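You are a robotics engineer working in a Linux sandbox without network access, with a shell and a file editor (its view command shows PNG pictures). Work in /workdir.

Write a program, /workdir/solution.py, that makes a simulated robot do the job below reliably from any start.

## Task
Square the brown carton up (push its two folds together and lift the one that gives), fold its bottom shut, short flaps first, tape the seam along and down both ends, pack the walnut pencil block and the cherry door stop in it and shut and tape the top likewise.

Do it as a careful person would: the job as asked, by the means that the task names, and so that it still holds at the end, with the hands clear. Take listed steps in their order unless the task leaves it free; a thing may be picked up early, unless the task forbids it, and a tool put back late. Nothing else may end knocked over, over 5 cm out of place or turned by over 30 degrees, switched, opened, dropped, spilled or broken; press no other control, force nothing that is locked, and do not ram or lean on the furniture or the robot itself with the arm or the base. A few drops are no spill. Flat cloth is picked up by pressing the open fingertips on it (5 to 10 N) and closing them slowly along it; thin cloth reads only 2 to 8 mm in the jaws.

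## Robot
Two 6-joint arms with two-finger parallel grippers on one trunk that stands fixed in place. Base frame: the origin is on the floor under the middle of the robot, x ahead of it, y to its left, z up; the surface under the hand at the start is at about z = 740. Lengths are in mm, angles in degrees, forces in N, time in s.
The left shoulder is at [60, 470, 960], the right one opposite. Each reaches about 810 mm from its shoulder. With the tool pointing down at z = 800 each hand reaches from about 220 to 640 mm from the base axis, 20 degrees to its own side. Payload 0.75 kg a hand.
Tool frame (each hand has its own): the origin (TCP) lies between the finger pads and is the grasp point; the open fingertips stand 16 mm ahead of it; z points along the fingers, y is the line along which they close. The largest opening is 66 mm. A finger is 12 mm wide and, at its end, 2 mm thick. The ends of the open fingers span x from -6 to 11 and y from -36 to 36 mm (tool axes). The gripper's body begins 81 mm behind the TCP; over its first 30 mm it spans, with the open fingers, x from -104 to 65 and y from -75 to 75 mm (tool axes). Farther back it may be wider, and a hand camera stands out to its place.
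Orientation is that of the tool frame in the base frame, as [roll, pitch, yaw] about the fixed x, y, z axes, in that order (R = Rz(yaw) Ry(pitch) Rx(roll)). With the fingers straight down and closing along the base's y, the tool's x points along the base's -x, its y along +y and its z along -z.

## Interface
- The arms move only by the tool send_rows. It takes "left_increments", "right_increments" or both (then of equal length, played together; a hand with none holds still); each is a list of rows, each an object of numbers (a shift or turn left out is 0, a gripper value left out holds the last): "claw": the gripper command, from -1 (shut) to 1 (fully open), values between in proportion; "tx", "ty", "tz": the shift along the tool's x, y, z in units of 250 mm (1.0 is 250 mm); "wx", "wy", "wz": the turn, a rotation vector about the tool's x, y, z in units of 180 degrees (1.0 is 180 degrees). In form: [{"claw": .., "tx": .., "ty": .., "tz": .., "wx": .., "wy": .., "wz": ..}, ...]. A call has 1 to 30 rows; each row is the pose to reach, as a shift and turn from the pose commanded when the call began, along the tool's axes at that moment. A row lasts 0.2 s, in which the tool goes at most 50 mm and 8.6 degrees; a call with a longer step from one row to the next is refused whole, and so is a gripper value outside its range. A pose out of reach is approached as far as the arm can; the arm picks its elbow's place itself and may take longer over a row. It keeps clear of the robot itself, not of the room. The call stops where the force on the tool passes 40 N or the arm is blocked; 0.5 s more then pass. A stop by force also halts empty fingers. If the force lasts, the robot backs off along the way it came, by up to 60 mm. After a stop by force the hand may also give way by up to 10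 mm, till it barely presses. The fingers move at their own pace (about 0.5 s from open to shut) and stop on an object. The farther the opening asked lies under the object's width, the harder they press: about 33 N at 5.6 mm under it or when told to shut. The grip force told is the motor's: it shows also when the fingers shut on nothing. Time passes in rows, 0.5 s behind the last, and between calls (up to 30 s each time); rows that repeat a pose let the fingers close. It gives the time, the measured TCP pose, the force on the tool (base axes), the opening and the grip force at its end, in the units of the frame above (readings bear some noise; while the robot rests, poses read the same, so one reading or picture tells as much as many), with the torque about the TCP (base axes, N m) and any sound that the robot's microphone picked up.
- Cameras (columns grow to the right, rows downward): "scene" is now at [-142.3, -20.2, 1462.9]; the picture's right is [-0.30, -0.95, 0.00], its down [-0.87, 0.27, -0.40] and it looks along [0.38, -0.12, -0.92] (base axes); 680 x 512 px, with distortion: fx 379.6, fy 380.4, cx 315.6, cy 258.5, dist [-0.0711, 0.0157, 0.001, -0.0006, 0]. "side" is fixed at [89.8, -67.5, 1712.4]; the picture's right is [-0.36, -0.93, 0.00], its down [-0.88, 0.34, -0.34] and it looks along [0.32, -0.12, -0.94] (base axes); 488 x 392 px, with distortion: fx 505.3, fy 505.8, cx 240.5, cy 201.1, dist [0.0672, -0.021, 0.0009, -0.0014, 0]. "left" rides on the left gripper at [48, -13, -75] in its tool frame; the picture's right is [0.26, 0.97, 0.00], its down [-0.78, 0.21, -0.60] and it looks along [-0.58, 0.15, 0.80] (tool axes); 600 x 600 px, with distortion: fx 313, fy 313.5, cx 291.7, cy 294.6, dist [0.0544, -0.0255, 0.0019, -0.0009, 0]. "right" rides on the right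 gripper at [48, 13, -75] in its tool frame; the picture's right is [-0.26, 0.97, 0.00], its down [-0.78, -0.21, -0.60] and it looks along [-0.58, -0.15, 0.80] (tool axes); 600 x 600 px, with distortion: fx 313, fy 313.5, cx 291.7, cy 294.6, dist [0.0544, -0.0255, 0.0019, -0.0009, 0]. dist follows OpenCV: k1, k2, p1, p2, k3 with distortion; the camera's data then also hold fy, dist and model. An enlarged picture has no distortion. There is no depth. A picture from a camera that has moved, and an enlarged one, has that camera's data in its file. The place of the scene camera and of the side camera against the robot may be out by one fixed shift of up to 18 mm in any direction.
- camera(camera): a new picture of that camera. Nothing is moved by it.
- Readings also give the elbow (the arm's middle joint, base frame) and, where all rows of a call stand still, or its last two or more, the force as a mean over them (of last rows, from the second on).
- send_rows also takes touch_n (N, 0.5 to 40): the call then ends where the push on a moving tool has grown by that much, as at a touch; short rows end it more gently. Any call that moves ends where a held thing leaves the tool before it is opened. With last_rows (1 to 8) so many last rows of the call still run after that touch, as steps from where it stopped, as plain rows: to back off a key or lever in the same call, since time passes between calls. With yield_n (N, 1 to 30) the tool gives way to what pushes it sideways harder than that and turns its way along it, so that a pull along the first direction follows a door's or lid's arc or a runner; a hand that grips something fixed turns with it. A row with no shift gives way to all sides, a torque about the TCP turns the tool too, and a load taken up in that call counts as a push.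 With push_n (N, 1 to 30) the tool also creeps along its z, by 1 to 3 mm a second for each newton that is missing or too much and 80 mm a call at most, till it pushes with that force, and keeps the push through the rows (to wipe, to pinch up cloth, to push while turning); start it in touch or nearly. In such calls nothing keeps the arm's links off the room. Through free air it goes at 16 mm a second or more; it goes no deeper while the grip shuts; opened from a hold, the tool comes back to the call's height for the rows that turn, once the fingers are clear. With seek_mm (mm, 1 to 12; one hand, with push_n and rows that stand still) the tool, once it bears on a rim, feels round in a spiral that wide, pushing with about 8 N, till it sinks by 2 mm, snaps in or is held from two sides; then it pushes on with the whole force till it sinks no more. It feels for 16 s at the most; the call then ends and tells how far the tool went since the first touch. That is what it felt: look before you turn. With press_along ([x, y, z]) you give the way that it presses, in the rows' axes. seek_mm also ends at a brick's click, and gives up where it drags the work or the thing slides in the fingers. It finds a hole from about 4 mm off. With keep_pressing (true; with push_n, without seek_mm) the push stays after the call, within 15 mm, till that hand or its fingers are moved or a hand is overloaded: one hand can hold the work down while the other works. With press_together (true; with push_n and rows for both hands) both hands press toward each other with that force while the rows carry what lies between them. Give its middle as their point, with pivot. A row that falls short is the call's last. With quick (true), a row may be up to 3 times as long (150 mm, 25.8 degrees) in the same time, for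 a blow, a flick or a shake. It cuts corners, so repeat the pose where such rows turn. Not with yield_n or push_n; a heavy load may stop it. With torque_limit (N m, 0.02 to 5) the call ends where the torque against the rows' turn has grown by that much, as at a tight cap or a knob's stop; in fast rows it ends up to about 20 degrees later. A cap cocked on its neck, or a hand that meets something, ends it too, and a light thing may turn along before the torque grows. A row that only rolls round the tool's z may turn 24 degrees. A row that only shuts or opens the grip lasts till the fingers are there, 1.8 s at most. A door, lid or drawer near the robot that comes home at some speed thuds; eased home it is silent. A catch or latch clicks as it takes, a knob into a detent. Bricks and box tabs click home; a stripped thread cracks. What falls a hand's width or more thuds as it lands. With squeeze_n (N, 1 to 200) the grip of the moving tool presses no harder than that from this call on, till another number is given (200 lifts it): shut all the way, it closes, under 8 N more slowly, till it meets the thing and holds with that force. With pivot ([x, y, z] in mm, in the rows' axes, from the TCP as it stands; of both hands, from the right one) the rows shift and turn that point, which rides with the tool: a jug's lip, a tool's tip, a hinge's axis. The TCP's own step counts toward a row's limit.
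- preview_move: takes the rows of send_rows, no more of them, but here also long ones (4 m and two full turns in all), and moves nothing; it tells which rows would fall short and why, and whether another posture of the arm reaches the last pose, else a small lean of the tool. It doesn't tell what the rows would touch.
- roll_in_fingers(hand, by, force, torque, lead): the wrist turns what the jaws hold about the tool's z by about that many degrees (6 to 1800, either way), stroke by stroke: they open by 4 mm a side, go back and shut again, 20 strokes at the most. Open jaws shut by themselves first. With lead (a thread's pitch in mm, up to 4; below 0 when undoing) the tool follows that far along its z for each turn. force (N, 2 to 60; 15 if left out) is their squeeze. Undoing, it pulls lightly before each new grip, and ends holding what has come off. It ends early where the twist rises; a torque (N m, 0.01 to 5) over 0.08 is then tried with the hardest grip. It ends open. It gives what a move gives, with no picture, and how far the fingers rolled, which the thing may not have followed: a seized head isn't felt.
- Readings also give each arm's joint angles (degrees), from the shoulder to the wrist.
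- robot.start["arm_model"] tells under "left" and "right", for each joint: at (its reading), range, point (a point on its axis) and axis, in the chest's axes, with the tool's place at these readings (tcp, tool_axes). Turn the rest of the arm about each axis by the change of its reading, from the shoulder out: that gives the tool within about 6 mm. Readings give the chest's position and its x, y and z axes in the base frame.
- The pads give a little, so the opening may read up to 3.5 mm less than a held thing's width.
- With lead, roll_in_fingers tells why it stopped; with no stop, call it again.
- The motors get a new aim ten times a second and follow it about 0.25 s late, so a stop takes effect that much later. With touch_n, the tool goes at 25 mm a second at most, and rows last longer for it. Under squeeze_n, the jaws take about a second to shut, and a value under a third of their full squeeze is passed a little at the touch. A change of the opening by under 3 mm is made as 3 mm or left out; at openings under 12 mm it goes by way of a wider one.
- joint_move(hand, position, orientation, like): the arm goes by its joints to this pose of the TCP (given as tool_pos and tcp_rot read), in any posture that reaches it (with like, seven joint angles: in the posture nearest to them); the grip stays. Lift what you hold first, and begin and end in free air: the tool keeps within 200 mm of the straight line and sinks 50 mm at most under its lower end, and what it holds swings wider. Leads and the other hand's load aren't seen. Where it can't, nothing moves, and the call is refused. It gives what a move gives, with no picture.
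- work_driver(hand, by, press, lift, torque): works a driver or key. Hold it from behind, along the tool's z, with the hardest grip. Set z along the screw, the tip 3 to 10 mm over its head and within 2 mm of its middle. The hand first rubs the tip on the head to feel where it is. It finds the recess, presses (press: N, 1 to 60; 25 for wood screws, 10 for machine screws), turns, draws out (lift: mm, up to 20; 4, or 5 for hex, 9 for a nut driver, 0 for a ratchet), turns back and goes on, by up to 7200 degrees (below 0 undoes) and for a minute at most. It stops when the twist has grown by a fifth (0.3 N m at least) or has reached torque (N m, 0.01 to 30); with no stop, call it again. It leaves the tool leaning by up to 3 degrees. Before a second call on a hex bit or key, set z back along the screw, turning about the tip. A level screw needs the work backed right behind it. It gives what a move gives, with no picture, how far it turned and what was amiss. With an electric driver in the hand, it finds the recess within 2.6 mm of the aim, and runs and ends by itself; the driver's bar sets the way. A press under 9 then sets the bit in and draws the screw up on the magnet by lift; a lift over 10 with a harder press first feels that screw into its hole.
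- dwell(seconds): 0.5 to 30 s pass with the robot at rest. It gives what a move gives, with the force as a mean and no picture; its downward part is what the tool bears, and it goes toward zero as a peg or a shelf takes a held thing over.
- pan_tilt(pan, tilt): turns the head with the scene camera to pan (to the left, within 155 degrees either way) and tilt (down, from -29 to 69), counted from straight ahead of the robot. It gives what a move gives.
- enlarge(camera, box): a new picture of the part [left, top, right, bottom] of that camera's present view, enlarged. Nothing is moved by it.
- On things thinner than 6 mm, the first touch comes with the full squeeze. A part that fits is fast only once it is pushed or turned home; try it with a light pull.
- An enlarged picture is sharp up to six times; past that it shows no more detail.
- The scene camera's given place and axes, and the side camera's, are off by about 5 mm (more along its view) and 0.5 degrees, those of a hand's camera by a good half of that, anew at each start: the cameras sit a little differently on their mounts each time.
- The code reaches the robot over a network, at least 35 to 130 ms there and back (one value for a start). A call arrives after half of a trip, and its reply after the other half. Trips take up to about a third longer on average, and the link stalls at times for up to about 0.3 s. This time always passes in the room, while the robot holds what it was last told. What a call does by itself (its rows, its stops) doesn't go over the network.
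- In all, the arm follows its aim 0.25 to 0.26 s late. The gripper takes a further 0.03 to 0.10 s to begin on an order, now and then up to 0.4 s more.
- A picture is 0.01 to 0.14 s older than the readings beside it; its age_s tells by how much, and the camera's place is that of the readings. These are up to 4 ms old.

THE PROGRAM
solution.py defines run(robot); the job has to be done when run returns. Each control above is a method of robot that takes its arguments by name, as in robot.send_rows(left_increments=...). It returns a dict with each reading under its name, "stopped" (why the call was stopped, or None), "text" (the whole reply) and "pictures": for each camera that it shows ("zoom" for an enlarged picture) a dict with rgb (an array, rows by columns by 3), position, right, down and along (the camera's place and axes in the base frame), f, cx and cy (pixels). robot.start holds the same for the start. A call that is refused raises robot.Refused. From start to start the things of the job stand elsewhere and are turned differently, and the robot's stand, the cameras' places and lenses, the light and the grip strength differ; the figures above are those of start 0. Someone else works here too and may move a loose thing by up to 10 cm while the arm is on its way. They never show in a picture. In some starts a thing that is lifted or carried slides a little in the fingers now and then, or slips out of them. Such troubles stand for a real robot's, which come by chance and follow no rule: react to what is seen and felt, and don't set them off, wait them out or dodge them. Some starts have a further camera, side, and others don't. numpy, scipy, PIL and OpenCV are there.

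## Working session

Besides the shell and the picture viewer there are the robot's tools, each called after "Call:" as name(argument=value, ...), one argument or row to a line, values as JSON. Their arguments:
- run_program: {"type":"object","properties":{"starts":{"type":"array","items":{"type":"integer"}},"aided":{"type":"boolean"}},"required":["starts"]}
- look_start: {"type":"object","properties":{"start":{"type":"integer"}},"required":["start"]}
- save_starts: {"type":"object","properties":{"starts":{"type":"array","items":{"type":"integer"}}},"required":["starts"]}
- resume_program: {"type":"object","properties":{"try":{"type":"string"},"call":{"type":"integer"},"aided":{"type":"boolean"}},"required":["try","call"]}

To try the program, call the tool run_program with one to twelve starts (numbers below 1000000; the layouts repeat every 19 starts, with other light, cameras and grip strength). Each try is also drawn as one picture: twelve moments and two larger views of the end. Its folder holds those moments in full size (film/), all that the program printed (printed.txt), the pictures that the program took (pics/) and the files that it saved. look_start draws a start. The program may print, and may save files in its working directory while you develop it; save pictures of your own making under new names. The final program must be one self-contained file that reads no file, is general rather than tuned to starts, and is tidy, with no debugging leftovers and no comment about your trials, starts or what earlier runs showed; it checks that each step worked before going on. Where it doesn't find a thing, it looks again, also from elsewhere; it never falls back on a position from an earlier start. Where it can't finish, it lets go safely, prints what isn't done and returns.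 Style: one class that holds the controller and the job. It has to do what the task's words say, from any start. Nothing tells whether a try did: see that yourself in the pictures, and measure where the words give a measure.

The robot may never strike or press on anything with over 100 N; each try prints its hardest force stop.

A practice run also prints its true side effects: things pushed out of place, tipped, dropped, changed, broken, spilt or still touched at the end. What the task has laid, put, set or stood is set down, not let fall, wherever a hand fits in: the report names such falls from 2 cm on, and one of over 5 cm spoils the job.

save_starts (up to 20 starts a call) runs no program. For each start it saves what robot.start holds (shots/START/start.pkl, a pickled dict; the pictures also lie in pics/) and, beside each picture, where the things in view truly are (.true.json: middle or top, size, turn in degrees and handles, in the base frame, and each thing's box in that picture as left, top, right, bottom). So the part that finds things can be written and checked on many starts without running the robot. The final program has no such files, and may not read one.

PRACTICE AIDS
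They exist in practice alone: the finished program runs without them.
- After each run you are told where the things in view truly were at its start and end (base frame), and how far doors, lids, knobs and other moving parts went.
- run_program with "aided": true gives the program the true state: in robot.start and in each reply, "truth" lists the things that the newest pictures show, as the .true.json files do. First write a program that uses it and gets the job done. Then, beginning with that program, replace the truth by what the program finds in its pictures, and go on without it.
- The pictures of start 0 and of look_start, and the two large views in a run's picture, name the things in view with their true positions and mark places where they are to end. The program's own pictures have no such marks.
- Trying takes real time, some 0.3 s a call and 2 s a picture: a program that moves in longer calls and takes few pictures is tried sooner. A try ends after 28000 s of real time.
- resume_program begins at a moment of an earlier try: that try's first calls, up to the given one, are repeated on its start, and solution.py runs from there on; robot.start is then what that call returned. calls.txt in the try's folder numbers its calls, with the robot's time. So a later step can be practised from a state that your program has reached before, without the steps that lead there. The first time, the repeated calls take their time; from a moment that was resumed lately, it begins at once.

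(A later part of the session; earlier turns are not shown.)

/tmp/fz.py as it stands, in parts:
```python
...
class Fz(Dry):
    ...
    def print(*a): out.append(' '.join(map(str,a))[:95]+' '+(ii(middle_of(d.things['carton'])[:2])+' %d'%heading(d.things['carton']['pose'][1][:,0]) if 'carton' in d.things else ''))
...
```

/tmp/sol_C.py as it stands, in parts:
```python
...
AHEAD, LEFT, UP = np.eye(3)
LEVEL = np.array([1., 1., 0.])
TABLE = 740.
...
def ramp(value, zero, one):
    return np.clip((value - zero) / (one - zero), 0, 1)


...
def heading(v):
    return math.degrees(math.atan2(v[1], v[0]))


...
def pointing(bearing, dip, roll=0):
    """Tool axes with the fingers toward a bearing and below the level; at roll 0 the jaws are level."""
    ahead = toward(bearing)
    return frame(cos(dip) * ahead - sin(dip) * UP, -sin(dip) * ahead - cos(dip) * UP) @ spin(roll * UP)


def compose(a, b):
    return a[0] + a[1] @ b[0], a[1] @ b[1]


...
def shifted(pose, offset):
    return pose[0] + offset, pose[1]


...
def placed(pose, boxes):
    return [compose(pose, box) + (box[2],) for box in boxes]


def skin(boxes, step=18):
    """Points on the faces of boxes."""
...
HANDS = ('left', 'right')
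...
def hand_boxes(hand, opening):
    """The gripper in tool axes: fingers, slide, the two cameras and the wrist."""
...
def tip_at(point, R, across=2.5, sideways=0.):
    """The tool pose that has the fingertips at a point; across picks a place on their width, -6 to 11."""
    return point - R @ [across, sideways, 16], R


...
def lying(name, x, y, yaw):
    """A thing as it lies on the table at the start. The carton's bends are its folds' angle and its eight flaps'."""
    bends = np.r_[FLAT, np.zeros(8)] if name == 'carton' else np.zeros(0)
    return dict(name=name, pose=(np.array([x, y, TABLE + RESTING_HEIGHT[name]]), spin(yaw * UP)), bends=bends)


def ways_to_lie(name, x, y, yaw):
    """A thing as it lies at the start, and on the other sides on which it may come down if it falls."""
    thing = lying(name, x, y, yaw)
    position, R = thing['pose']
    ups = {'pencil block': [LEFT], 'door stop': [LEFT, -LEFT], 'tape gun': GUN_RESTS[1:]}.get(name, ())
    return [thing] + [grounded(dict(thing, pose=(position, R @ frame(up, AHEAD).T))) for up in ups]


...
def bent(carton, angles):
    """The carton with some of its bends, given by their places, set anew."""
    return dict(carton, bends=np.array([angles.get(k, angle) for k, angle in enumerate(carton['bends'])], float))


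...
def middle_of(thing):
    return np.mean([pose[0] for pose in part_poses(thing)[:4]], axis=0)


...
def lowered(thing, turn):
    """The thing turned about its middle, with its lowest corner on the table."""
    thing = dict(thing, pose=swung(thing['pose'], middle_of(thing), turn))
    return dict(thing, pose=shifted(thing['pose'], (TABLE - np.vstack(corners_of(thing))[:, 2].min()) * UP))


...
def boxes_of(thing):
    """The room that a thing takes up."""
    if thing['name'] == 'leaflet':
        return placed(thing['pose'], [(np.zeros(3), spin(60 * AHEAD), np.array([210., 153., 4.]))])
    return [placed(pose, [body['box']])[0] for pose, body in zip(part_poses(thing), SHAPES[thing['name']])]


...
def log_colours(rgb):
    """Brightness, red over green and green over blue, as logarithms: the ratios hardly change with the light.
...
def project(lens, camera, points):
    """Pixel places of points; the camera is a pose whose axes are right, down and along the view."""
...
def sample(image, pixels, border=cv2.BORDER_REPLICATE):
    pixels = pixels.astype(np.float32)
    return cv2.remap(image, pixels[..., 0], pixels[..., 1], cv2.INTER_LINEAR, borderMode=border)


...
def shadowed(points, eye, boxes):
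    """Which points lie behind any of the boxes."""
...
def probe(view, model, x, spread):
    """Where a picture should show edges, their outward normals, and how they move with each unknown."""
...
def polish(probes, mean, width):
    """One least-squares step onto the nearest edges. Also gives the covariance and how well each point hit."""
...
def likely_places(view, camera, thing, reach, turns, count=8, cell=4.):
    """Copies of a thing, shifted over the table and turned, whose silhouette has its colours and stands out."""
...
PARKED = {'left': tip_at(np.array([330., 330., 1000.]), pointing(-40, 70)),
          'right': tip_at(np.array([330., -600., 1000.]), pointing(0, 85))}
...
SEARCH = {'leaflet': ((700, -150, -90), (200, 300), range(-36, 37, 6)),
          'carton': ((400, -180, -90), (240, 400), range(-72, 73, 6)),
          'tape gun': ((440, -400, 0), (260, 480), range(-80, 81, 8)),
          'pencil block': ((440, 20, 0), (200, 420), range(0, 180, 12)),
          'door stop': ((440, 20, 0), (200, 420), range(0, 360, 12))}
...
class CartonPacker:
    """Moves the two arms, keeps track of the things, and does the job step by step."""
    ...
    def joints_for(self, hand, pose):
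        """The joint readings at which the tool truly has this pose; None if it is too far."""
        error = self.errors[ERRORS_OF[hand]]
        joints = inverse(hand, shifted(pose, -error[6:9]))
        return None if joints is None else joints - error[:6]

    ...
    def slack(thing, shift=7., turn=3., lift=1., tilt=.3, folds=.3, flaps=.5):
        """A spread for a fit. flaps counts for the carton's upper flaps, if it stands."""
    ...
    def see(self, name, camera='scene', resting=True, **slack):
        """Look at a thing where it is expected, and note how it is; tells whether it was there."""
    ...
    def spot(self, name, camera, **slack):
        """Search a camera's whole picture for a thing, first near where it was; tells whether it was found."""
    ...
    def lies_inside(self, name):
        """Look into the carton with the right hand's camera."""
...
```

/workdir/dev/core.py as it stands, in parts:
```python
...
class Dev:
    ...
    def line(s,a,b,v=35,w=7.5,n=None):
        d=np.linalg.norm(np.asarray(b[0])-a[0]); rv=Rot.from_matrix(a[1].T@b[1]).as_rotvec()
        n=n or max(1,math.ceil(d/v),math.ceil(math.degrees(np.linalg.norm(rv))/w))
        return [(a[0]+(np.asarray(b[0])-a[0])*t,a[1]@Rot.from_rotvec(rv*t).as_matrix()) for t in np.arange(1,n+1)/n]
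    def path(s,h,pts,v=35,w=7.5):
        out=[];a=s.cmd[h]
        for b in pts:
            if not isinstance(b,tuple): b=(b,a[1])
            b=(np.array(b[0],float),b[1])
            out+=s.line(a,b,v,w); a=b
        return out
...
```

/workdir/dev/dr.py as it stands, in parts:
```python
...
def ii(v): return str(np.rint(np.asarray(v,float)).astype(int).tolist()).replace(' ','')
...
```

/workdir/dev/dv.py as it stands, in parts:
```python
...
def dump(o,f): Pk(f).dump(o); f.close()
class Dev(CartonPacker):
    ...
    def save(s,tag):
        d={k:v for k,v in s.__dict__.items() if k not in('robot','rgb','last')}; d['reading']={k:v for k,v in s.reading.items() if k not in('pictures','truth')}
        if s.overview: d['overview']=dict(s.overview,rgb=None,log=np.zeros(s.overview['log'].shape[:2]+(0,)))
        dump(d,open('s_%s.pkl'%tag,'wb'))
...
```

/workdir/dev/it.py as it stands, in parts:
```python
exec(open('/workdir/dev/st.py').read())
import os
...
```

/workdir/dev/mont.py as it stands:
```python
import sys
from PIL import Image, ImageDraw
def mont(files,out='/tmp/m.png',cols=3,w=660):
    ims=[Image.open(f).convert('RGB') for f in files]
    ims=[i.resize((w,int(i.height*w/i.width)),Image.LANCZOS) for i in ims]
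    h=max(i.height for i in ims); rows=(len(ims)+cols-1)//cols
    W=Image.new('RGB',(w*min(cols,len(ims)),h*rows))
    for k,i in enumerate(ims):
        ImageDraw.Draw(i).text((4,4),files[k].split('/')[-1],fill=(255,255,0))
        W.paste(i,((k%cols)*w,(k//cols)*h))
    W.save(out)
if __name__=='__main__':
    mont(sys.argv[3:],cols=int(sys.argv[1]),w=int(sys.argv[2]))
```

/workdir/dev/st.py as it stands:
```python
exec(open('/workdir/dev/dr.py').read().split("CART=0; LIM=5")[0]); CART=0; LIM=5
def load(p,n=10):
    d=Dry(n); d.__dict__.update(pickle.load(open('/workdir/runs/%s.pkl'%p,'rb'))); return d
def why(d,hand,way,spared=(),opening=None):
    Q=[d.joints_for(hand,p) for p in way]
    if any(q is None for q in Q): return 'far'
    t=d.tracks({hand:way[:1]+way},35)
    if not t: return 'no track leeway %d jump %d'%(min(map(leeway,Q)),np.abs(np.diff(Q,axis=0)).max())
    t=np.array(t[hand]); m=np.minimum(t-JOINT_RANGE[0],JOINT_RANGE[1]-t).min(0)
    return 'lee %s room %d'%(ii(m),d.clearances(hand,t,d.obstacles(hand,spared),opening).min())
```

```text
truly, parts that move: brown carton left wall turns from 90 (shut) to 0 (open) degrees: 2 at the start, 2 to 135 on the way, 89.1 at the end; brown carton back bottom flap turns from 90 (shut) to 0 (open) degrees: 0 at the start, -13.6 to 90.3 on the way, 90 at the end; brown carton back wall turns from 90 (shut) to 0 (open) degrees: 178 at the start, 45 to 178 on the way, 90.9 at the end; brown carton left top flap turns from 90 (shut) to 0 (open) degrees: 0 at the start, 0 to 134.4 on the way, 90 at the end; brown carton left bottom flap turns from 90 (shut) to 0 (open) degrees: 0 at the start, -0.3 to 137.4 on the way, 89.7 at the end; brown carton front bottom flap turns from 90 (shut) to 0 (open) degrees: 0 at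 the start, -1.9 to 90.3 on the way, 90 at the end; brown carton back top flap turns from 90 (shut) to 0 (open) degrees: 0 at the start, -12.9 to 90.3 on the way, 90.3 at the end; brown carton front top flap turns from 90 (shut) to 0 (open) degrees: 0 at the start, -0.3 to 90.3 on the way, 90.3 at the end
The carton is packed and taped.

start 268: the program ran to its end; ended at 2205 s after 961 calls; force stops 0; side effects: none; picture: runs/120_start268/film.png
truly, at the start (base frame, mm): brown carton middle [369.0, -103.0, 742.0], turned -67.0 degrees; walnut pencil block middle [475.0, 256.0, 759.0], turned 136.0 degrees; brown carton inside top [328.0, -121.0, 818.0], turned -67.0 degrees; cherry door stop middle [298.0, 239.0, 757.0], turned 174.0 degrees; brown carton back wall middle [428.0, -240.0, 751.0], turned to 178.0 degrees (shut 90.0, open 0.0); brown carton left wall middle [357.0, -75.0, 748.0], turned to 2.0 degrees (shut 90.0, open 0.0); brown carton back bottom flap middle [347.0, -276.0, 751.0], turned to 0.0 degrees (shut 90.0, open 0.0); brown carton front bottom flap middle [287.0, -138.0, 742.0], turned to 0.0 degrees (shut 90.0, open 0.0); brown carton left bottom flap middle [279.0, -109.0, 748.0], turned to 0.0 degrees (shut 90.0, open 0.0); brown carton back top flap middle [510.0, -205.0, 751.0], turned to 0.0 degrees (shut 90.0, open 0.0); brown carton front top flap middle [450.0, -67.0, 742.0], turned to 0.0 degrees (shut 90.0, open 0.0); brown carton left top flap middle [435.0, -41.0, 748.0], turned to 0.0 degrees (shut 90.0, open 0.0); brown carton right bottom flap middle [363.0, -302.0, 744.0], turned to -0.0 degrees (shut 90.0, open 0.0); brown carton right top flap middle [518.0, -234.0, 744.0], turned to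 -0.0 degrees (shut 90.0, open 0.0); red tape gun middle [395.0, -408.0, 769.0], turned -20.0 degrees; carton leaflet middle [709.0, -60.0, 873.0], turned -81.0 degrees
truly, at the end (base frame, mm): brown carton middle [460.0, -145.0, 792.0], turned -94.0 degrees; walnut pencil block middle [371.0, -126.0, 765.0], turned -8.0 degrees; brown carton inside top [383.0, -140.0, 748.0], turned -94.0 degrees; cherry door stop middle [377.0, -169.0, 764.0], turned -5.0 degrees; red tape gun middle [391.0, -394.0, 769.0], turned -15.0 degrees; blue buffing cloth middle [601.0, 455.0, 758.0], its own corners [[492.0, 426.0, 741.0], [600.0, 452.0, 741.0], [721.0, 522.0, 741.0], [624.0, 391.0, 741.0]], 26% lying open; brown carton right wall middle [376.0, -249.0, 792.0], turned to 88.1 degrees (shut 90.0, open 0.0); brown carton right top flap middle [377.0, -211.0, 839.0], turned to 90.0 degrees (shut 90.0, open 0.0); brown carton left wall middle [389.0, -35.0, 792.0], turned to 88.1 degrees (shut 90.0, open 0.0)
truly, parts that move: brown carton back wall turns from 90 (shut) to 0 (open) degrees: 178 at the start, 45 to 178 on the way, 91.9 at the end; brown carton left wall turns from 90 (shut) to 0 (open) degrees: 2 at the start, 2 to 135 on the way, 88.1 at the end; brown carton back bottom flap turns from 90 (shut) to 0 (open) degrees: 0 at the start, -13.7 to 90.3 on the way, 90 at the end; brown carton front bottom flap turns from 90 (shut) to 0 (open) degrees: 0 at the start, -1.9 to 90.3 on the way, 90 at the end; brown carton left bottom flap turns from 90 (shut) to 0 (open) degrees: 0 at the start, -0.1 to 137.1 on the way, 89.7 at the end; brown carton back top flap turns from 90 (shut) to 0 (open) degrees: 0 at the start, -13.5 to 90.3 on the way, 90.3 at the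 end; brown carton front top flap turns from 90 (shut) to 0 (open) degrees: 0 at the start, -2.9 to 90.3 on the way, 90.3 at the end; brown carton left top flap turns from 90 (shut) to 0 (open) degrees: 0 at the start, -0.8 to 130.2 on the way, 90 at the end
The carton is packed and taped.

start 270: the program ran to its end; ended at 2254 s after 977 calls; force stops 0; side effects: none; picture: runs/120_start270/film.png
truly, at the start (base frame, mm): brown carton middle [391.0, -243.0, 742.0], turned -88.0 degrees; walnut pencil block middle [467.0, 45.0, 759.0], turned -92.0 degrees; brown carton inside top [346.0, -245.0, 818.0], turned -88.0 degrees; cherry door stop middle [304.0, 158.0, 757.0], turned -165.0 degrees; brown carton back wall middle [396.0, -393.0, 751.0], turned to 178.0 degrees (shut 90.0, open 0.0); brown carton back top flap middle [485.0, -390.0, 751.0], turned to 0.0 degrees (shut 90.0, open 0.0); brown carton back bottom flap middle [308.0, -396.0, 751.0], turned to 0.0 degrees (shut 90.0, open 0.0); brown carton left wall middle [390.0, -213.0, 748.0], turned to 2.0 degrees (shut 90.0, open 0.0); brown carton front top flap middle [480.0, -240.0, 742.0], turned to 0.0 degrees (shut 90.0, open 0.0); brown carton left bottom flap middle [305.0, -216.0, 748.0], turned to 0.0 degrees (shut 90.0, open 0.0); brown carton right bottom flap middle [313.0, -426.0, 744.0], turned to -0.0 degrees (shut 90.0, open 0.0); brown carton left top flap middle [475.0, -210.0, 748.0], turned to 0.0 degrees (shut 90.0, open 0.0); brown carton front bottom flap middle [302.0, -247.0, 742.0], turned to 0.0 degrees (shut 90.0, open 0.0); red tape gun middle [415.0, -580.0, 769.0], turned 0.0 degrees; carton leaflet middle [695.0, -230.0, 873.0], turned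 -90.0 degrees
truly, at the end (base frame, mm): brown carton middle [481.0, -148.0, 792.0], turned -95.0 degrees; walnut pencil block middle [395.0, -124.0, 765.0], turned -10.0 degrees; brown carton inside top [405.0, -142.0, 748.0], turned -95.0 degrees; cherry door stop middle [396.0, -167.0, 763.0], turned -6.0 degrees; red tape gun middle [420.0, -570.0, 769.0], turned 5.0 degrees; blue buffing cloth middle [601.0, 305.0, 758.0], its own corners [[492.0, 276.0, 741.0], [600.0, 302.0, 741.0], [721.0, 372.0, 741.0], [624.0, 241.0, 741.0]], 26% lying open; brown carton right wall middle [396.0, -250.0, 792.0], turned to 88.9 degrees (shut 90.0, open 0.0); brown carton right top flap middle [398.0, -212.0, 839.0], turned to 90.0 degrees (shut 90.0, open 0.0); brown carton left wall middle [414.0, -37.0, 792.0], turned to 88.9 degrees (shut 90.0, open 0.0)
truly, parts that move: brown carton back wall turns from 90 (shut) to 0 (open) degrees: 178 at the start, 45 to 178 on the way, 91.1 at the end; brown carton back top flap turns from 90 (shut) to 0 (open) degrees: 0 at the start, -14.5 to 90.3 on the way, 90.3 at the end; brown carton back bottom flap turns from 90 (shut) to 0 (open) degrees: 0 at the start, -13.7 to 90.4 on the way, 90 at the end; brown carton left wall turns from 90 (shut) to 0 (open) degrees: 2 at the start, 2 to 135 on the way, 88.9 at the end; brown carton front top flap turns from 90 (shut) to 0 (open) degrees: 0 at the start, -0.4 to 90.3 on the way, 90.3 at the end; brown carton left bottom flap turns from 90 (shut) to 0 (open) degrees: 0 at the start, 0 to 137.1 on the way, 89.7 at the end; brown carton right bottom flap turns from 90 (shut) to 0 (open) degrees: -0 at the start, -0 to 137.4 on the way, 89.7 at the end; brown carton left top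 flap turns from 90 (shut) to 0 (open) degrees: 0 at the start, 0 to 135.3 on the way, 90 at the end
Trying to pack the pencil block and the door stop: the pencil block has slipped out of the hand
The carton is packed and taped.
```

```bash
cd /workdir; cat > /tmp/ins.py <<'EOF'
import sys,glob,json,os
num=lambda f:int(os.path.basename(f).split('_')[0])
def inside(run):
    I=[]
    for f in sorted(glob.glob('/workdir/runs/%s/pics/*right.json'%run),key=num):
        j=json.load(open(f))
        if num(f)>280 and j['along'][2]<-.85 and j['along'][1]<-.08 and j['position'][1]>-230 and j['position'][2]<1080: I.append(f[:-4]+'png')
    return I
if __name__=='__main__':
    for r in sys.argv[1:]: print(*inside(r))
EOF
python3 /tmp/ins.py 120_start261 120_start266; python3 dev/mont.py 3 450 $(python3 /tmp/ins.py 120_start261 120_start266); ls runs/120_start261; ls runs/120_start254/pics | tail -60 | grep png | tr '\n' ' '
```

```text
/workdir/runs/120_start261/pics/632_right.png /workdir/runs/120_start261/pics/680_right.png
/workdir/runs/120_start266/pics/608_right.png /workdir/runs/120_start266/pics/653_right.png
calls.txt
film
film.png
pics
printed.txt
solution.py
436_zoom.png 437_zoom.png 438_zoom.png 439_zoom.png 443_zoom.png 452_zoom.png 453_zoom.png 454_zoom.png 455_zoom.png 461_zoom.png 469_zoom.png 470_zoom.png 471_zoom.png 472_zoom.png 478_zoom.png 489_zoom.png 490_zoom.png 491_zoom.png 492_zoom.png 497_zoom.png 507_zoom.png 508_zoom.png 509_zoom.png 510_zoom.png 514_zoom.png 524_zoom.png 525_zoom.png 526_zoom.png 527_zoom.png 531_zoom.png 
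```

View /tmp/m.png

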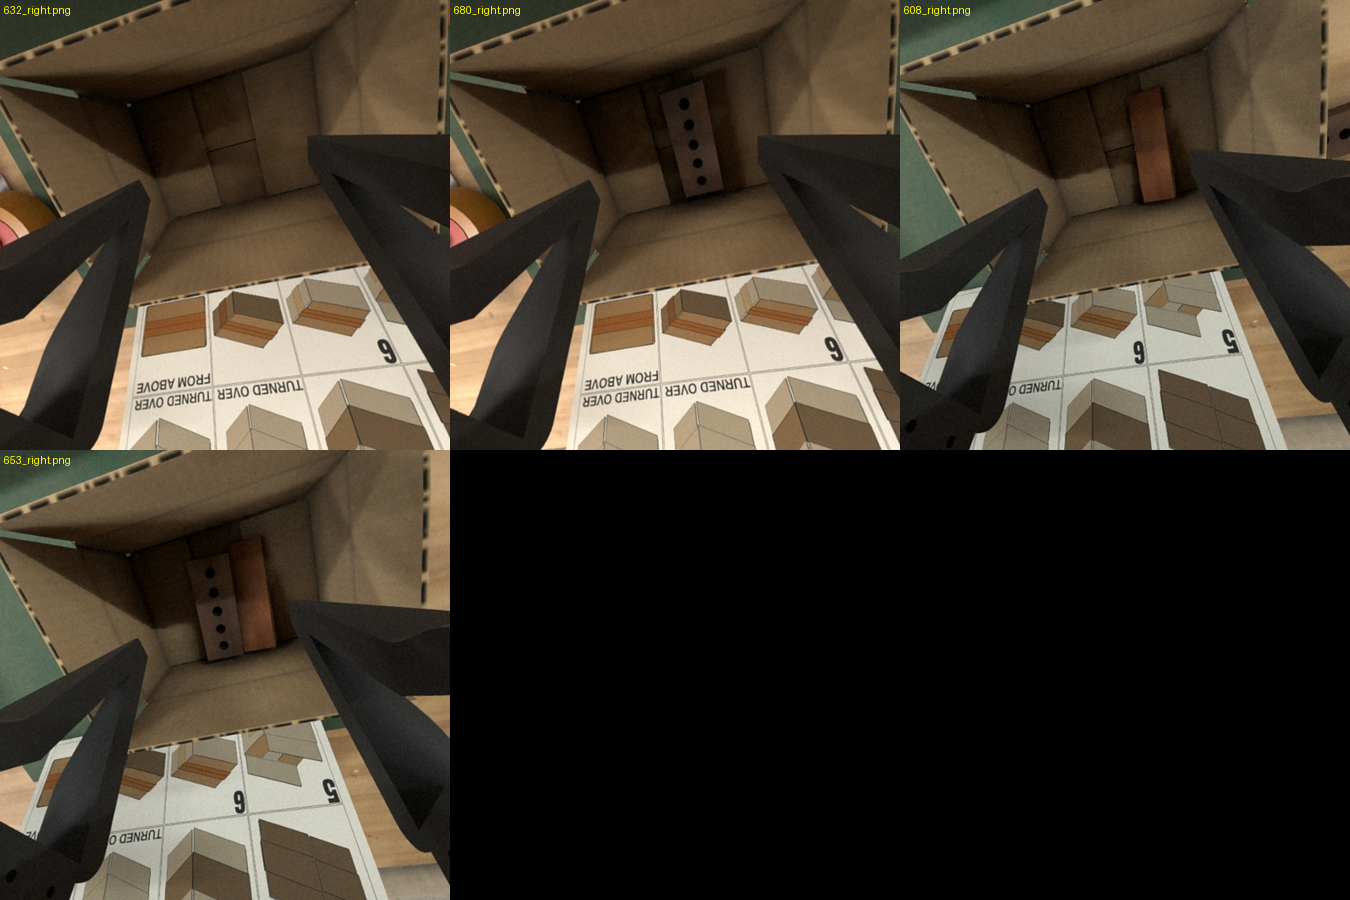

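View /workdir/runs/120_start254/film.png

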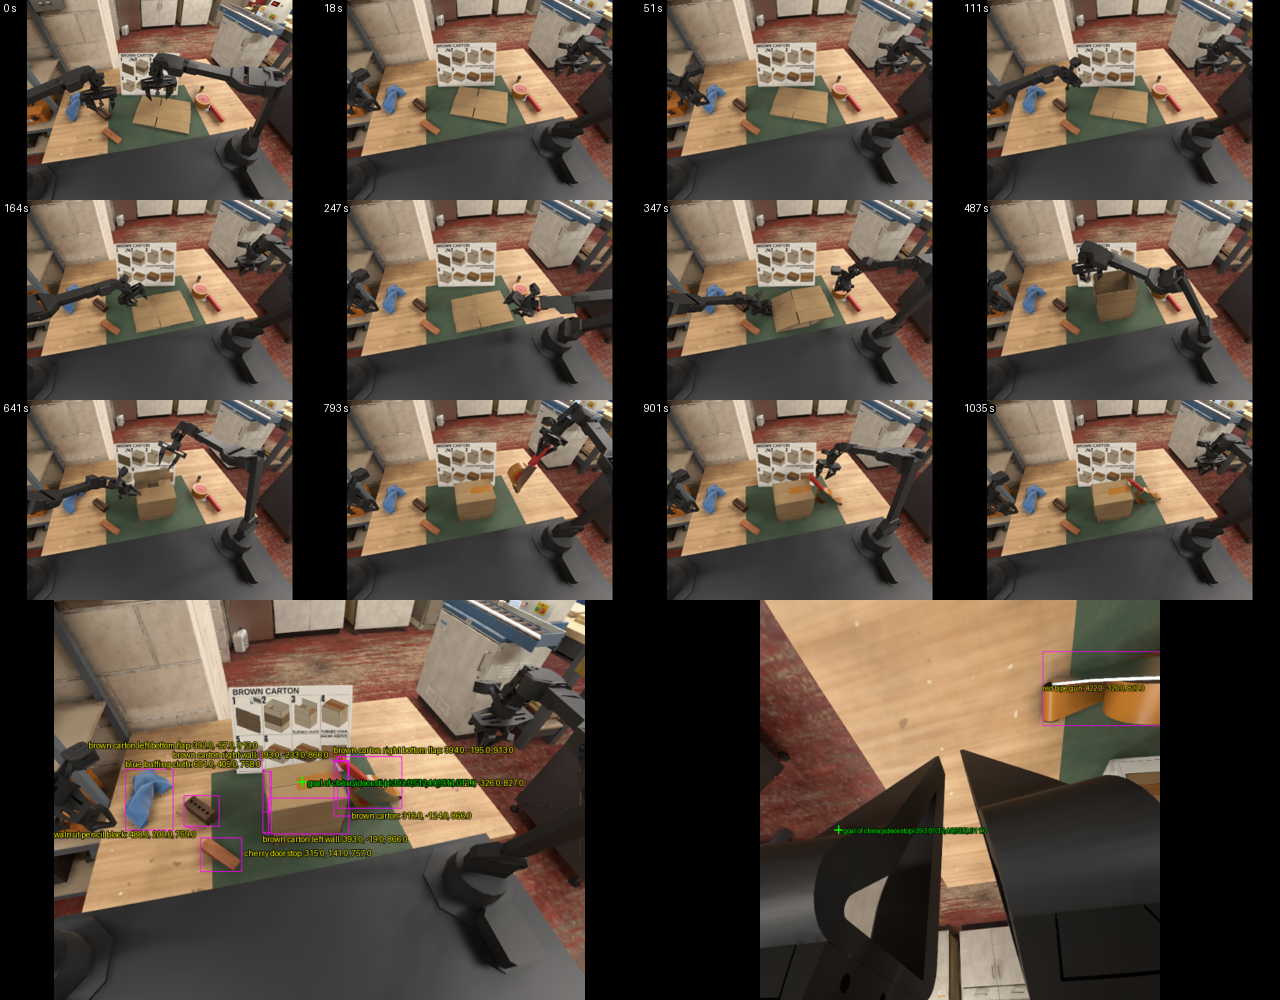

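```bash
cd /workdir; cat > /tmp/in2.py <<'EOF'
exec(open('/workdir/dev/st.py').read())
import json,os
from PIL import Image
sys.path.insert(0,'/tmp'); from ins import inside
def standing(x,y,bottom_angle=90):
    c=bent(lying('carton',0,0,-90),{0:89,1:90,2:90,3:90,4:90})
    R=np.column_stack([-LEFT,UP,-AHEAD]); c=dict(c,pose=(np.zeros(3),R)); c=lowered(c,np.zeros(3)); m=middle_of(c)
    return dict(c,pose=shifted(c['pose'],(np.array([x,y,0])-m)*LEVEL))
CAM=(np.array([48.,13,-75]),np.linalg.svd(np.array([[-.26,.97,0],[-.78,-.21,-.6],[-.58,-.15,.8]]).T)); CAM=(CAM[0],CAM[1][0]@CAM[1][2])
class T(Dry):
    search=CartonPacker.search; lies_inside=CartonPacker.lies_inside
    def camera_pose(s,v,e=None): return v['seen']
    def travel(s,h,pose,*a,**k): s.at=pose
    def view(s,camera,thing=None):
        j=json.load(open(s.file[:-3]+'json')); rgb=np.array(Image.open(s.file).convert('RGB'))
        v=dict(camera='right',log=log_colours(rgb),lens=(j['f'],j['fy'],j['cx'],j['cy'],*j['dist'][:4]),seen=compose(s.at,CAM))
        v['screens']=placed(s.at,hand_boxes('right',66))[:6]; s.v=v; s.rgb=rgb; return v
    def fitted(s,*a):
        r=CartonPacker.fitted(s,*a); s.best=max(s.best,r[1]); return r
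def mk(f):
    d=T(10); d.things={'carton':standing(380,-145)}; d.file=f; d.best=0; return d
if __name__=='__main__':
    runs=sorted(os.path.basename(r) for r in glob.glob('/workdir/runs/%s_*'%sys.argv[1])); out=[]
    for r in runs:
        for f in inside(r):
            d=mk(f); d.lies_inside('door stop') if 0 else None
            c=d.things['carton']; d.at=tip_at(middle_of(c)*LEVEL+(TABLE+215)*UP,pointing(0,105)); v=d.view('right')
            walls=project(v['lens'],v['seen'],skin(boxes_of(c)[:4])); L=v['log']-np.median(sample(v['log'],walls[None]),axis=1)
            g=np.stack(np.meshgrid(np.arange(-90,91,1.5),np.arange(-120,121,1.5),[TABLE+25.],indexing='ij'),-1)[:,:,0]+[380,-145,0]
            P=project(v['lens'],v['seen'],g); S=sample(L,P); idx=S[...,1]-.55*S[...,2]
            a=np.clip(sample(d.rgb,P)*2.,0,255).astype(np.uint8); b=cv2.applyColorMap(np.clip((idx+.05)/.3*255,0,255).astype(np.uint8),cv2.COLORMAP_JET)[...,::-1]
            im=np.vstack([a,b]).copy(); cv2.putText(im,r[-3:]+'/'+os.path.basename(f)[:3],(2,12),0,.4,(255,255,0)); out.append(im)
    while len(out)%9: out.append(out[0]*0)
    Image.fromarray(np.vstack([np.hstack(out[k:k+9]) for k in range(0,len(out),9)])).save('/tmp/in_%s.png'%sys.argv[1])
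EOF
python3 /tmp/in2.py 120; python3 dev/mont.py 4 380 runs/120_start254/pics/{436,437,439,443,453,455,527,531}_zoom.png; sed -n '395,470p' runs/120_start254/calls.txt | cut -c1-150
```

```text
395 871.3 s send_rows
396 872.2 s send_rows
397 872.2 s enlarge
398 874.4 s send_rows
399 875.1 s send_rows
400 876.9 s send_rows
401 878.1 s send_rows
402 881.7 s send_rows
403 882.9 s send_rows
404 889.5 s send_rows
405 892.5 s send_rows
406 892.6 s enlarge
407 892.8 s enlarge
408 893.0 s enlarge
409 893.2 s enlarge
410 901.4 s send_rows
411 902.1 s send_rows
412 902.9 s send_rows
413 903.7 s send_rows
414 903.7 s enlarge
415 905.8 s send_rows
416 906.6 s send_rows
417 908.1 s send_rows
418 909.3 s send_rows
419 912.9 s send_rows
420 914.1 s send_rows
421 919.1 s send_rows
422 919.2 s enlarge
423 919.4 s enlarge
424 919.5 s enlarge
425 919.8 s enlarge
426 928.4 s send_rows
427 929.9 s send_rows
428 930.6 s send_rows
429 931.4 s send_rows
430 932.1 s send_rows
431 932.2 s enlarge
432 934.4 s send_rows
433 935.1 s send_rows
434 935.9 s send_rows
435 937.5 s send_rows
436 938.6 s send_rows
437 942.3 s send_rows
438 943.5 s send_rows
439 950.1 s send_rows
440 952.3 s send_rows
441 952.4 s enlarge
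442 952.6 s enlarge
443 952.7 s enlarge
444 953.0 s enlarge
445 962.5 s send_rows
446 963.2 s send_rows
447 964.0 s send_rows
448 964.7 s send_rows
449 964.8 s enlarge
450 966.9 s send_rows
451 967.6 s send_rows
452 968.4 s send_rows
453 969.1 s send_rows
454 971.1 s send_rows
455 972.3 s send_rows
456 975.9 s send_rows
457 977.1 s send_rows
458 983.5 s send_rows
459 983.6 s enlarge
460 983.7 s enlarge
461 983.9 s enlarge
462 984.1 s enlarge
463 991.5 s send_rows
464 992.3 s send_rows
465 993.0 s send_rows
466 993.1 s enlarge
467 995.3 s send_rows
468 996.0 s send_rows
469 996.8 s send_rows
470 998.2 s send_rows
```

View /tmp/in_120.png

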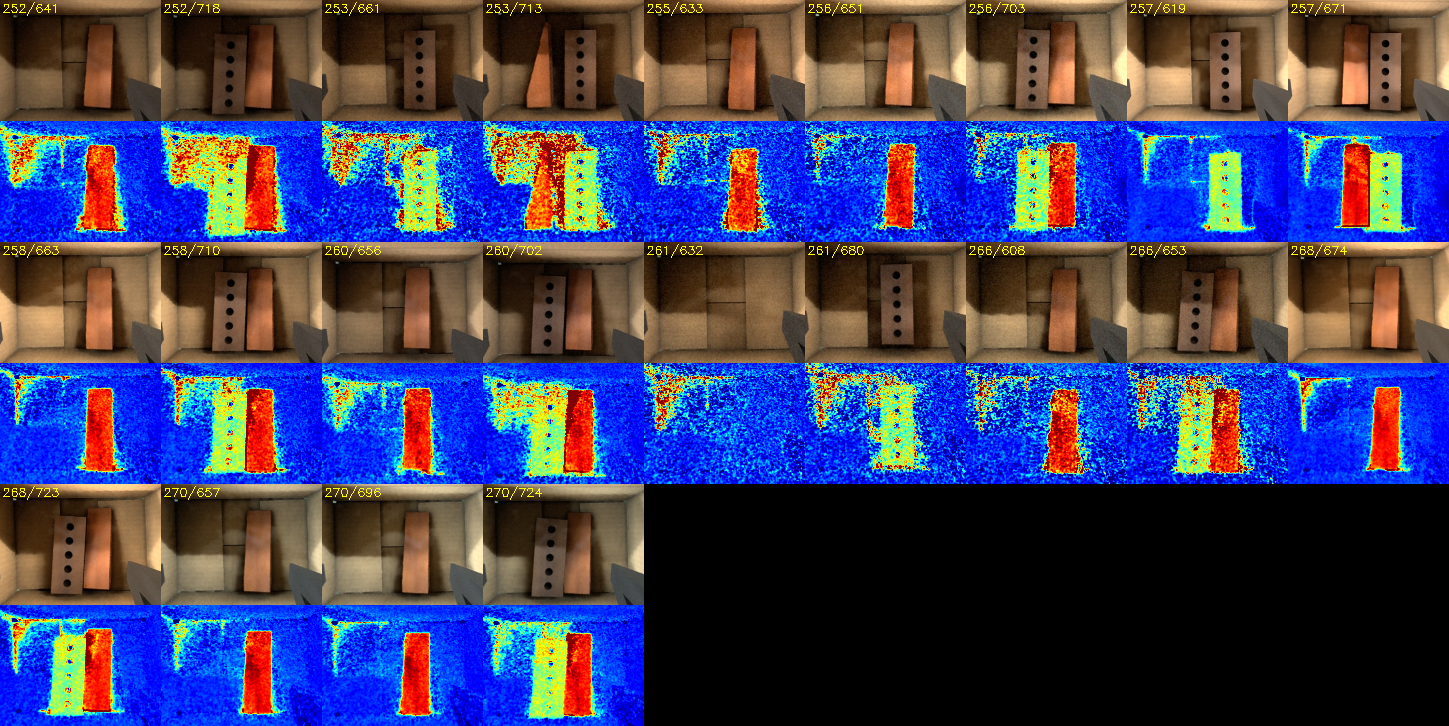

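View /tmp/m.png

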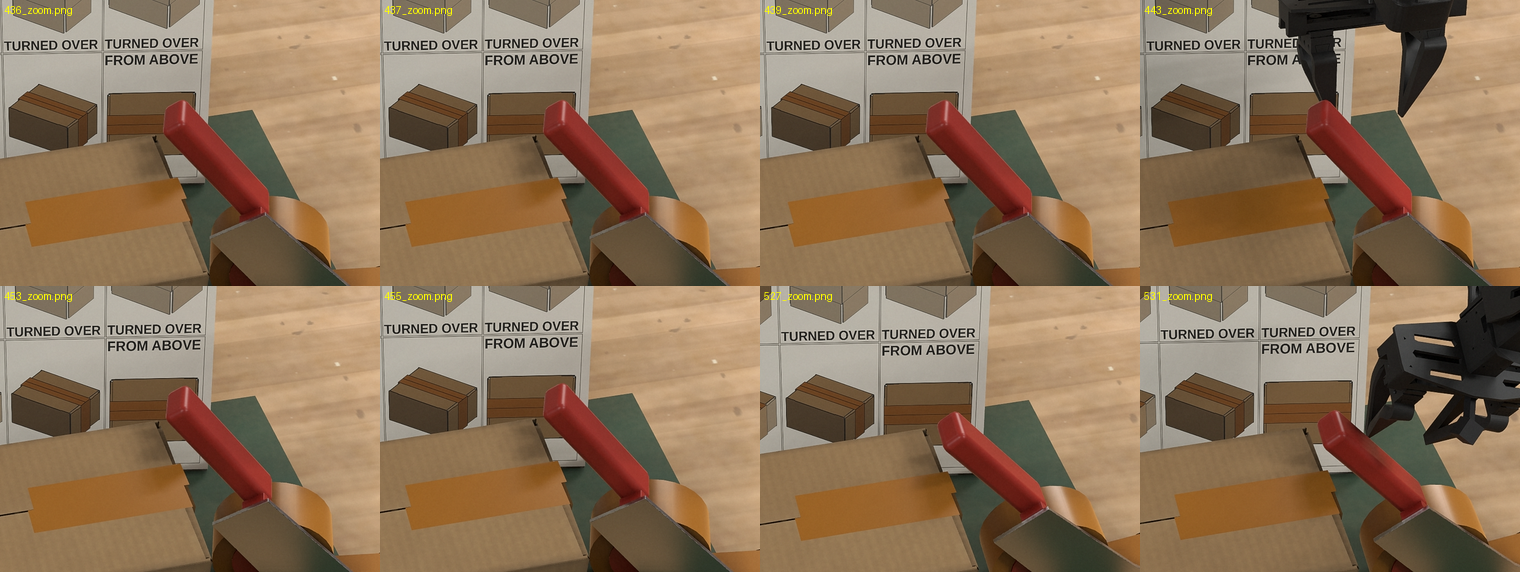

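```bash
cd /workdir; ls runs/120_start254/pics | grep png | awk -F_ '$1>350' | tr '\n' ' '; sed -n '335,395p' runs/120_start254/calls.txt | cut -c1-60 | awk '{printf "%s:%s:%s ", $1,$2,$4}'; echo; cat > /tmp/g3.py <<'EOF'
exec(open('/workdir/dev/st.py').read())
import json,os
from PIL import Image
def pic(f):
    j=json.load(open(f[:-3]+'json')); j['rgb']=np.array(Image.open(f).convert('RGB')); return j
class R3:
    Refused=KeyError
    def __init__(s,n,scene,zoom=None):
        s.start={k:v for k,v in pickle.load(open(f'/workdir/shots/{n}/start.pkl','rb')).items() if k!='pictures'}; s.scene=pic(scene); s.zoom=zoom and pic(zoom)
    def camera(s,camera): return dict(pictures={camera:s.scene})
    def enlarge(s,camera,box): return dict(pictures={'zoom':s.zoom or s.scene})
def mk(n,scene,zoom=None):
    c=CartonPacker(R3(n,scene,zoom))
    for h in HANDS: c.reading[h+'_joint angles']=np.insert(c.joints_for(h,PARKED[h]),2,0)
    return c
def desc(t): R=t['pose'][1]; return '%s yaw %d up %s'%(ii(t['pose'][0]),heading(R[:,0]),np.array2string(R[2],precision=2))
def draw(c,v,rgb,th):
    im=rgb.copy(); p=probe(v,lambda x,_:(th,c.camera_pose(v)),np.zeros(1),np.ones((1,1)))
    if p:
        for uv,t,h in zip(p['pixels'],p['along'],polish([p],np.zeros(1),1.5)[2]):
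            a,b=[tuple(((uv+k*t)*16).astype(int).tolist()) for k in(-1,1)]; cv2.line(im,a,b,(0,255,255) if h>.3 else (255,0,255),1,cv2.LINE_AA,4)
    return im
EOF
python3 dev/mont.py 2 680 $(ls runs/120_start254/pics/*scene.png | awk -F/ '{split($NF,a,"_"); if(a[1]>350) print}' | head -4)
```

```text
351_zoom.png 361_zoom.png 366_zoom.png 373_right.png 374_zoom.png 380_right.png 381_zoom.png 396_right.png 397_zoom.png 408_zoom.png 409_zoom.png 410_right.png 412_zoom.png 417_zoom.png 418_scene.png 419_zoom.png 420_zoom.png 421_zoom.png 422_zoom.png 426_zoom.png 436_zoom.png 437_zoom.png 438_zoom.png 439_zoom.png 443_zoom.png 452_zoom.png 453_zoom.png 454_zoom.png 455_zoom.png 461_zoom.png 469_zoom.png 470_zoom.png 471_zoom.png 472_zoom.png 478_zoom.png 489_zoom.png 490_zoom.png 491_zoom.png 492_zoom.png 497_zoom.png 507_zoom.png 508_zoom.png 509_zoom.png 510_zoom.png 514_zoom.png 524_zoom.png 525_zoom.png 526_zoom.png 527_zoom.png 531_zoom.png 335:739.8:send_rows 336:740.6:send_rows 337:740.6:camera 338:740.7:enlarge 339:743.7:send_rows 340:744.4:send_rows 341:745.2:send_rows 342:746.0:send_rows 343:747.4:send_rows 344:748.6:send_rows 345:749.4:send_rows 346:753.1:send_rows 347:754.5:send_rows 348:757.1:send_rows 349:760.1:send_rows 350:763.0:send_rows 351:765.6:send_rows 352:765.7:camera 353:765.8:enlarge 354:769.6:send_rows 355:770.6:send_rows 356:772.9:send_rows 357:773.9:send_rows 358:777.7:send_rows 359:782.1:send_rows 360:783.0:send_rows 361:784.8:send_rows 362:791.4:send_rows 363:792.4:send_rows 364:792.5:enlarge 365:792.7:enlarge 366:792.8:camera 367:792.9:enlarge 368:797.2:send_rows 369:798.4:send_rows 370:799.5:send_rows 371:803.1:send_rows 372:803.2:enlarge 373:803.4:camera 374:828.6:enlarge 375:828.7:enlarge 376:828.9:enlarge 377:829.2:enlarge 378:837.7:send_rows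 379:838.9:send_rows 380:839.7:send_rows 381:839.7:enlarge 382:841.8:send_rows 383:842.6:send_rows 384:844.0:send_rows 385:845.1:send_rows 386:848.8:send_rows 387:850.0:send_rows 388:856.6:send_rows 389:858.2:send_rows 390:858.2:enlarge 391:858.4:enlarge 392:858.6:enlarge 393:858.9:enlarge 394:868.7:send_rows 395:871.3:send_rows 
```

View /tmp/m.png

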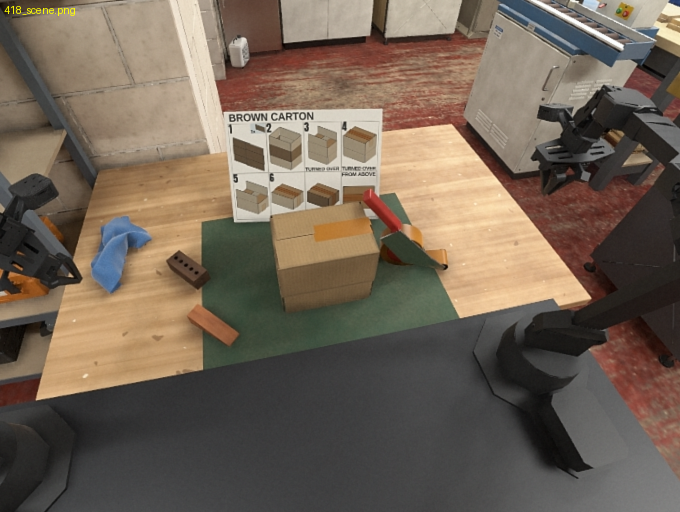

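```bash
cd /workdir; cat > /tmp/g4.py <<'EOF'
exec(open('/tmp/g3.py').read())
P='/workdir/runs/120_start254/pics/'
c=mk(7,P+'418_scene.png'); v=c.view('scene')
for name in ('leaflet','pencil block','door stop'): print(name,c.spot(name,'scene'),desc(c.things[name]))
k=bent(lying('carton',0,0,-90),{0:88,1:90,2:90,3:90,4:90}); k=lowered(dict(k,pose=(np.zeros(3),np.column_stack([-LEFT,-UP,AHEAD]))),np.zeros(3))
c.things['carton']=dict(k,pose=shifted(k['pose'],(np.array([393,-124,0])-middle_of(k))*LEVEL)); print(c.see('carton',shift=12.),desc(c.things['carton']))
pickle.dump(c.things,open('/tmp/t254.pkl','wb'))
name='tape gun'; place,reach,_=SEARCH[name]; v=c.view('scene'); camera=c.camera_pose(v); T=[]; t0=time.time()
for i,g in enumerate(ways_to_lie(name,*place)):
    for p in likely_places(v,camera,g,reach,range(0,360,12)):
        th,m=c.fitted([v],p,c.slack(p,shift=9.,turn=5.,lift=2.)); sh=shadowed(skin(boxes_of(th)),camera[0],v['screens']).mean()
        T.append((m*ramp(sh,.9,.5),m,sh,i,th))
T.sort(key=lambda t:-t[0]); print('%.0fs'%(time.time()-t0)); ims=[]
for s,m,sh,i,th in T[:8]: print('%.2f %.2f sh %.2f rest %d'%(s,m,sh,i),desc(th))
print('rest 5:'); 
for s,m,sh,i,th in [t for t in T if t[3]==4][:4]: print('%.2f %.2f sh %.2f rest %d'%(s,m,sh,i),desc(th))
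g=ways_to_lie(name,422,-326,-89)[4]; print('true-like',desc(g)); th,m=c.fitted([v],g,c.slack(g,shift=15.,turn=5.,lift=2.)); print(m,desc(th))
for t in [t[4] for t in T[:3]]+[th]: ims.append(cv2.resize(draw(c,v,c.robot.scene['rgb'],t)[130:330,290:490],None,fx=2,fy=2))
Image.fromarray(np.hstack(ims)).save('/tmp/m.png')
EOF
python3 /tmp/g4.py
```

```text
leaflet True [663,-151,872] yaw -100 up [0. 0. 1.]
pencil block True [468,192,759] yaw 40 up [-0. -0.  1.]
door stop True [296,133,757] yaw -133 up [0. 0. 1.]
True [303,-135,867] yaw -89 up [ 0.01 -1.    0.  ]
22s
0.72 0.72 sh 0.00 rest 4 [414,-337,823] yaw -110 up [-0.75 -0.67  0.02]
0.54 0.54 sh 0.00 rest 4 [412,-327,834] yaw -73 up [-0.81 -0.56 -0.17]
0.53 0.53 sh 0.00 rest 8 [538,-302,821] yaw 0 up [-0.38 -0.    0.92]
0.52 0.52 sh 0.00 rest 12 [389,-342,825] yaw -139 up [-0.51 -0.82 -0.27]
0.50 0.50 sh 0.00 rest 11 [410,-353,810] yaw -145 up [-0.37 -0.91 -0.17]
0.49 0.49 sh 0.00 rest 14 [578,-321,829] yaw -3 up [-0.43  0.01 -0.9 ]
0.49 0.49 sh 0.00 rest 13 [581,-322,814] yaw -6 up [-0.44 -0.52 -0.73]
0.47 0.47 sh 0.01 rest 11 [574,-720,811] yaw -15 up [-0.36 -0.93 -0.11]
rest 5:
0.72 0.72 sh 0.00 rest 4 [414,-337,823] yaw -110 up [-0.75 -0.67  0.02]
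0.54 0.54 sh 0.00 rest 4 [412,-327,834] yaw -73 up [-0.81 -0.56 -0.17]
0.30 0.30 sh 0.00 rest 4 [512,-281,827] yaw -27 up [-0.77 -0.63 -0.09]
0.29 0.29 sh 0.50 rest 4 [228,-708,828] yaw 131 up [-0.78 -0.62 -0.13]
true-like [422,-326,826] yaw -89 up [-0.76 -0.65  0.  ]
0.5360731928316118 [416,-335,826] yaw -100 up [-0.76 -0.64 -0.04]
```

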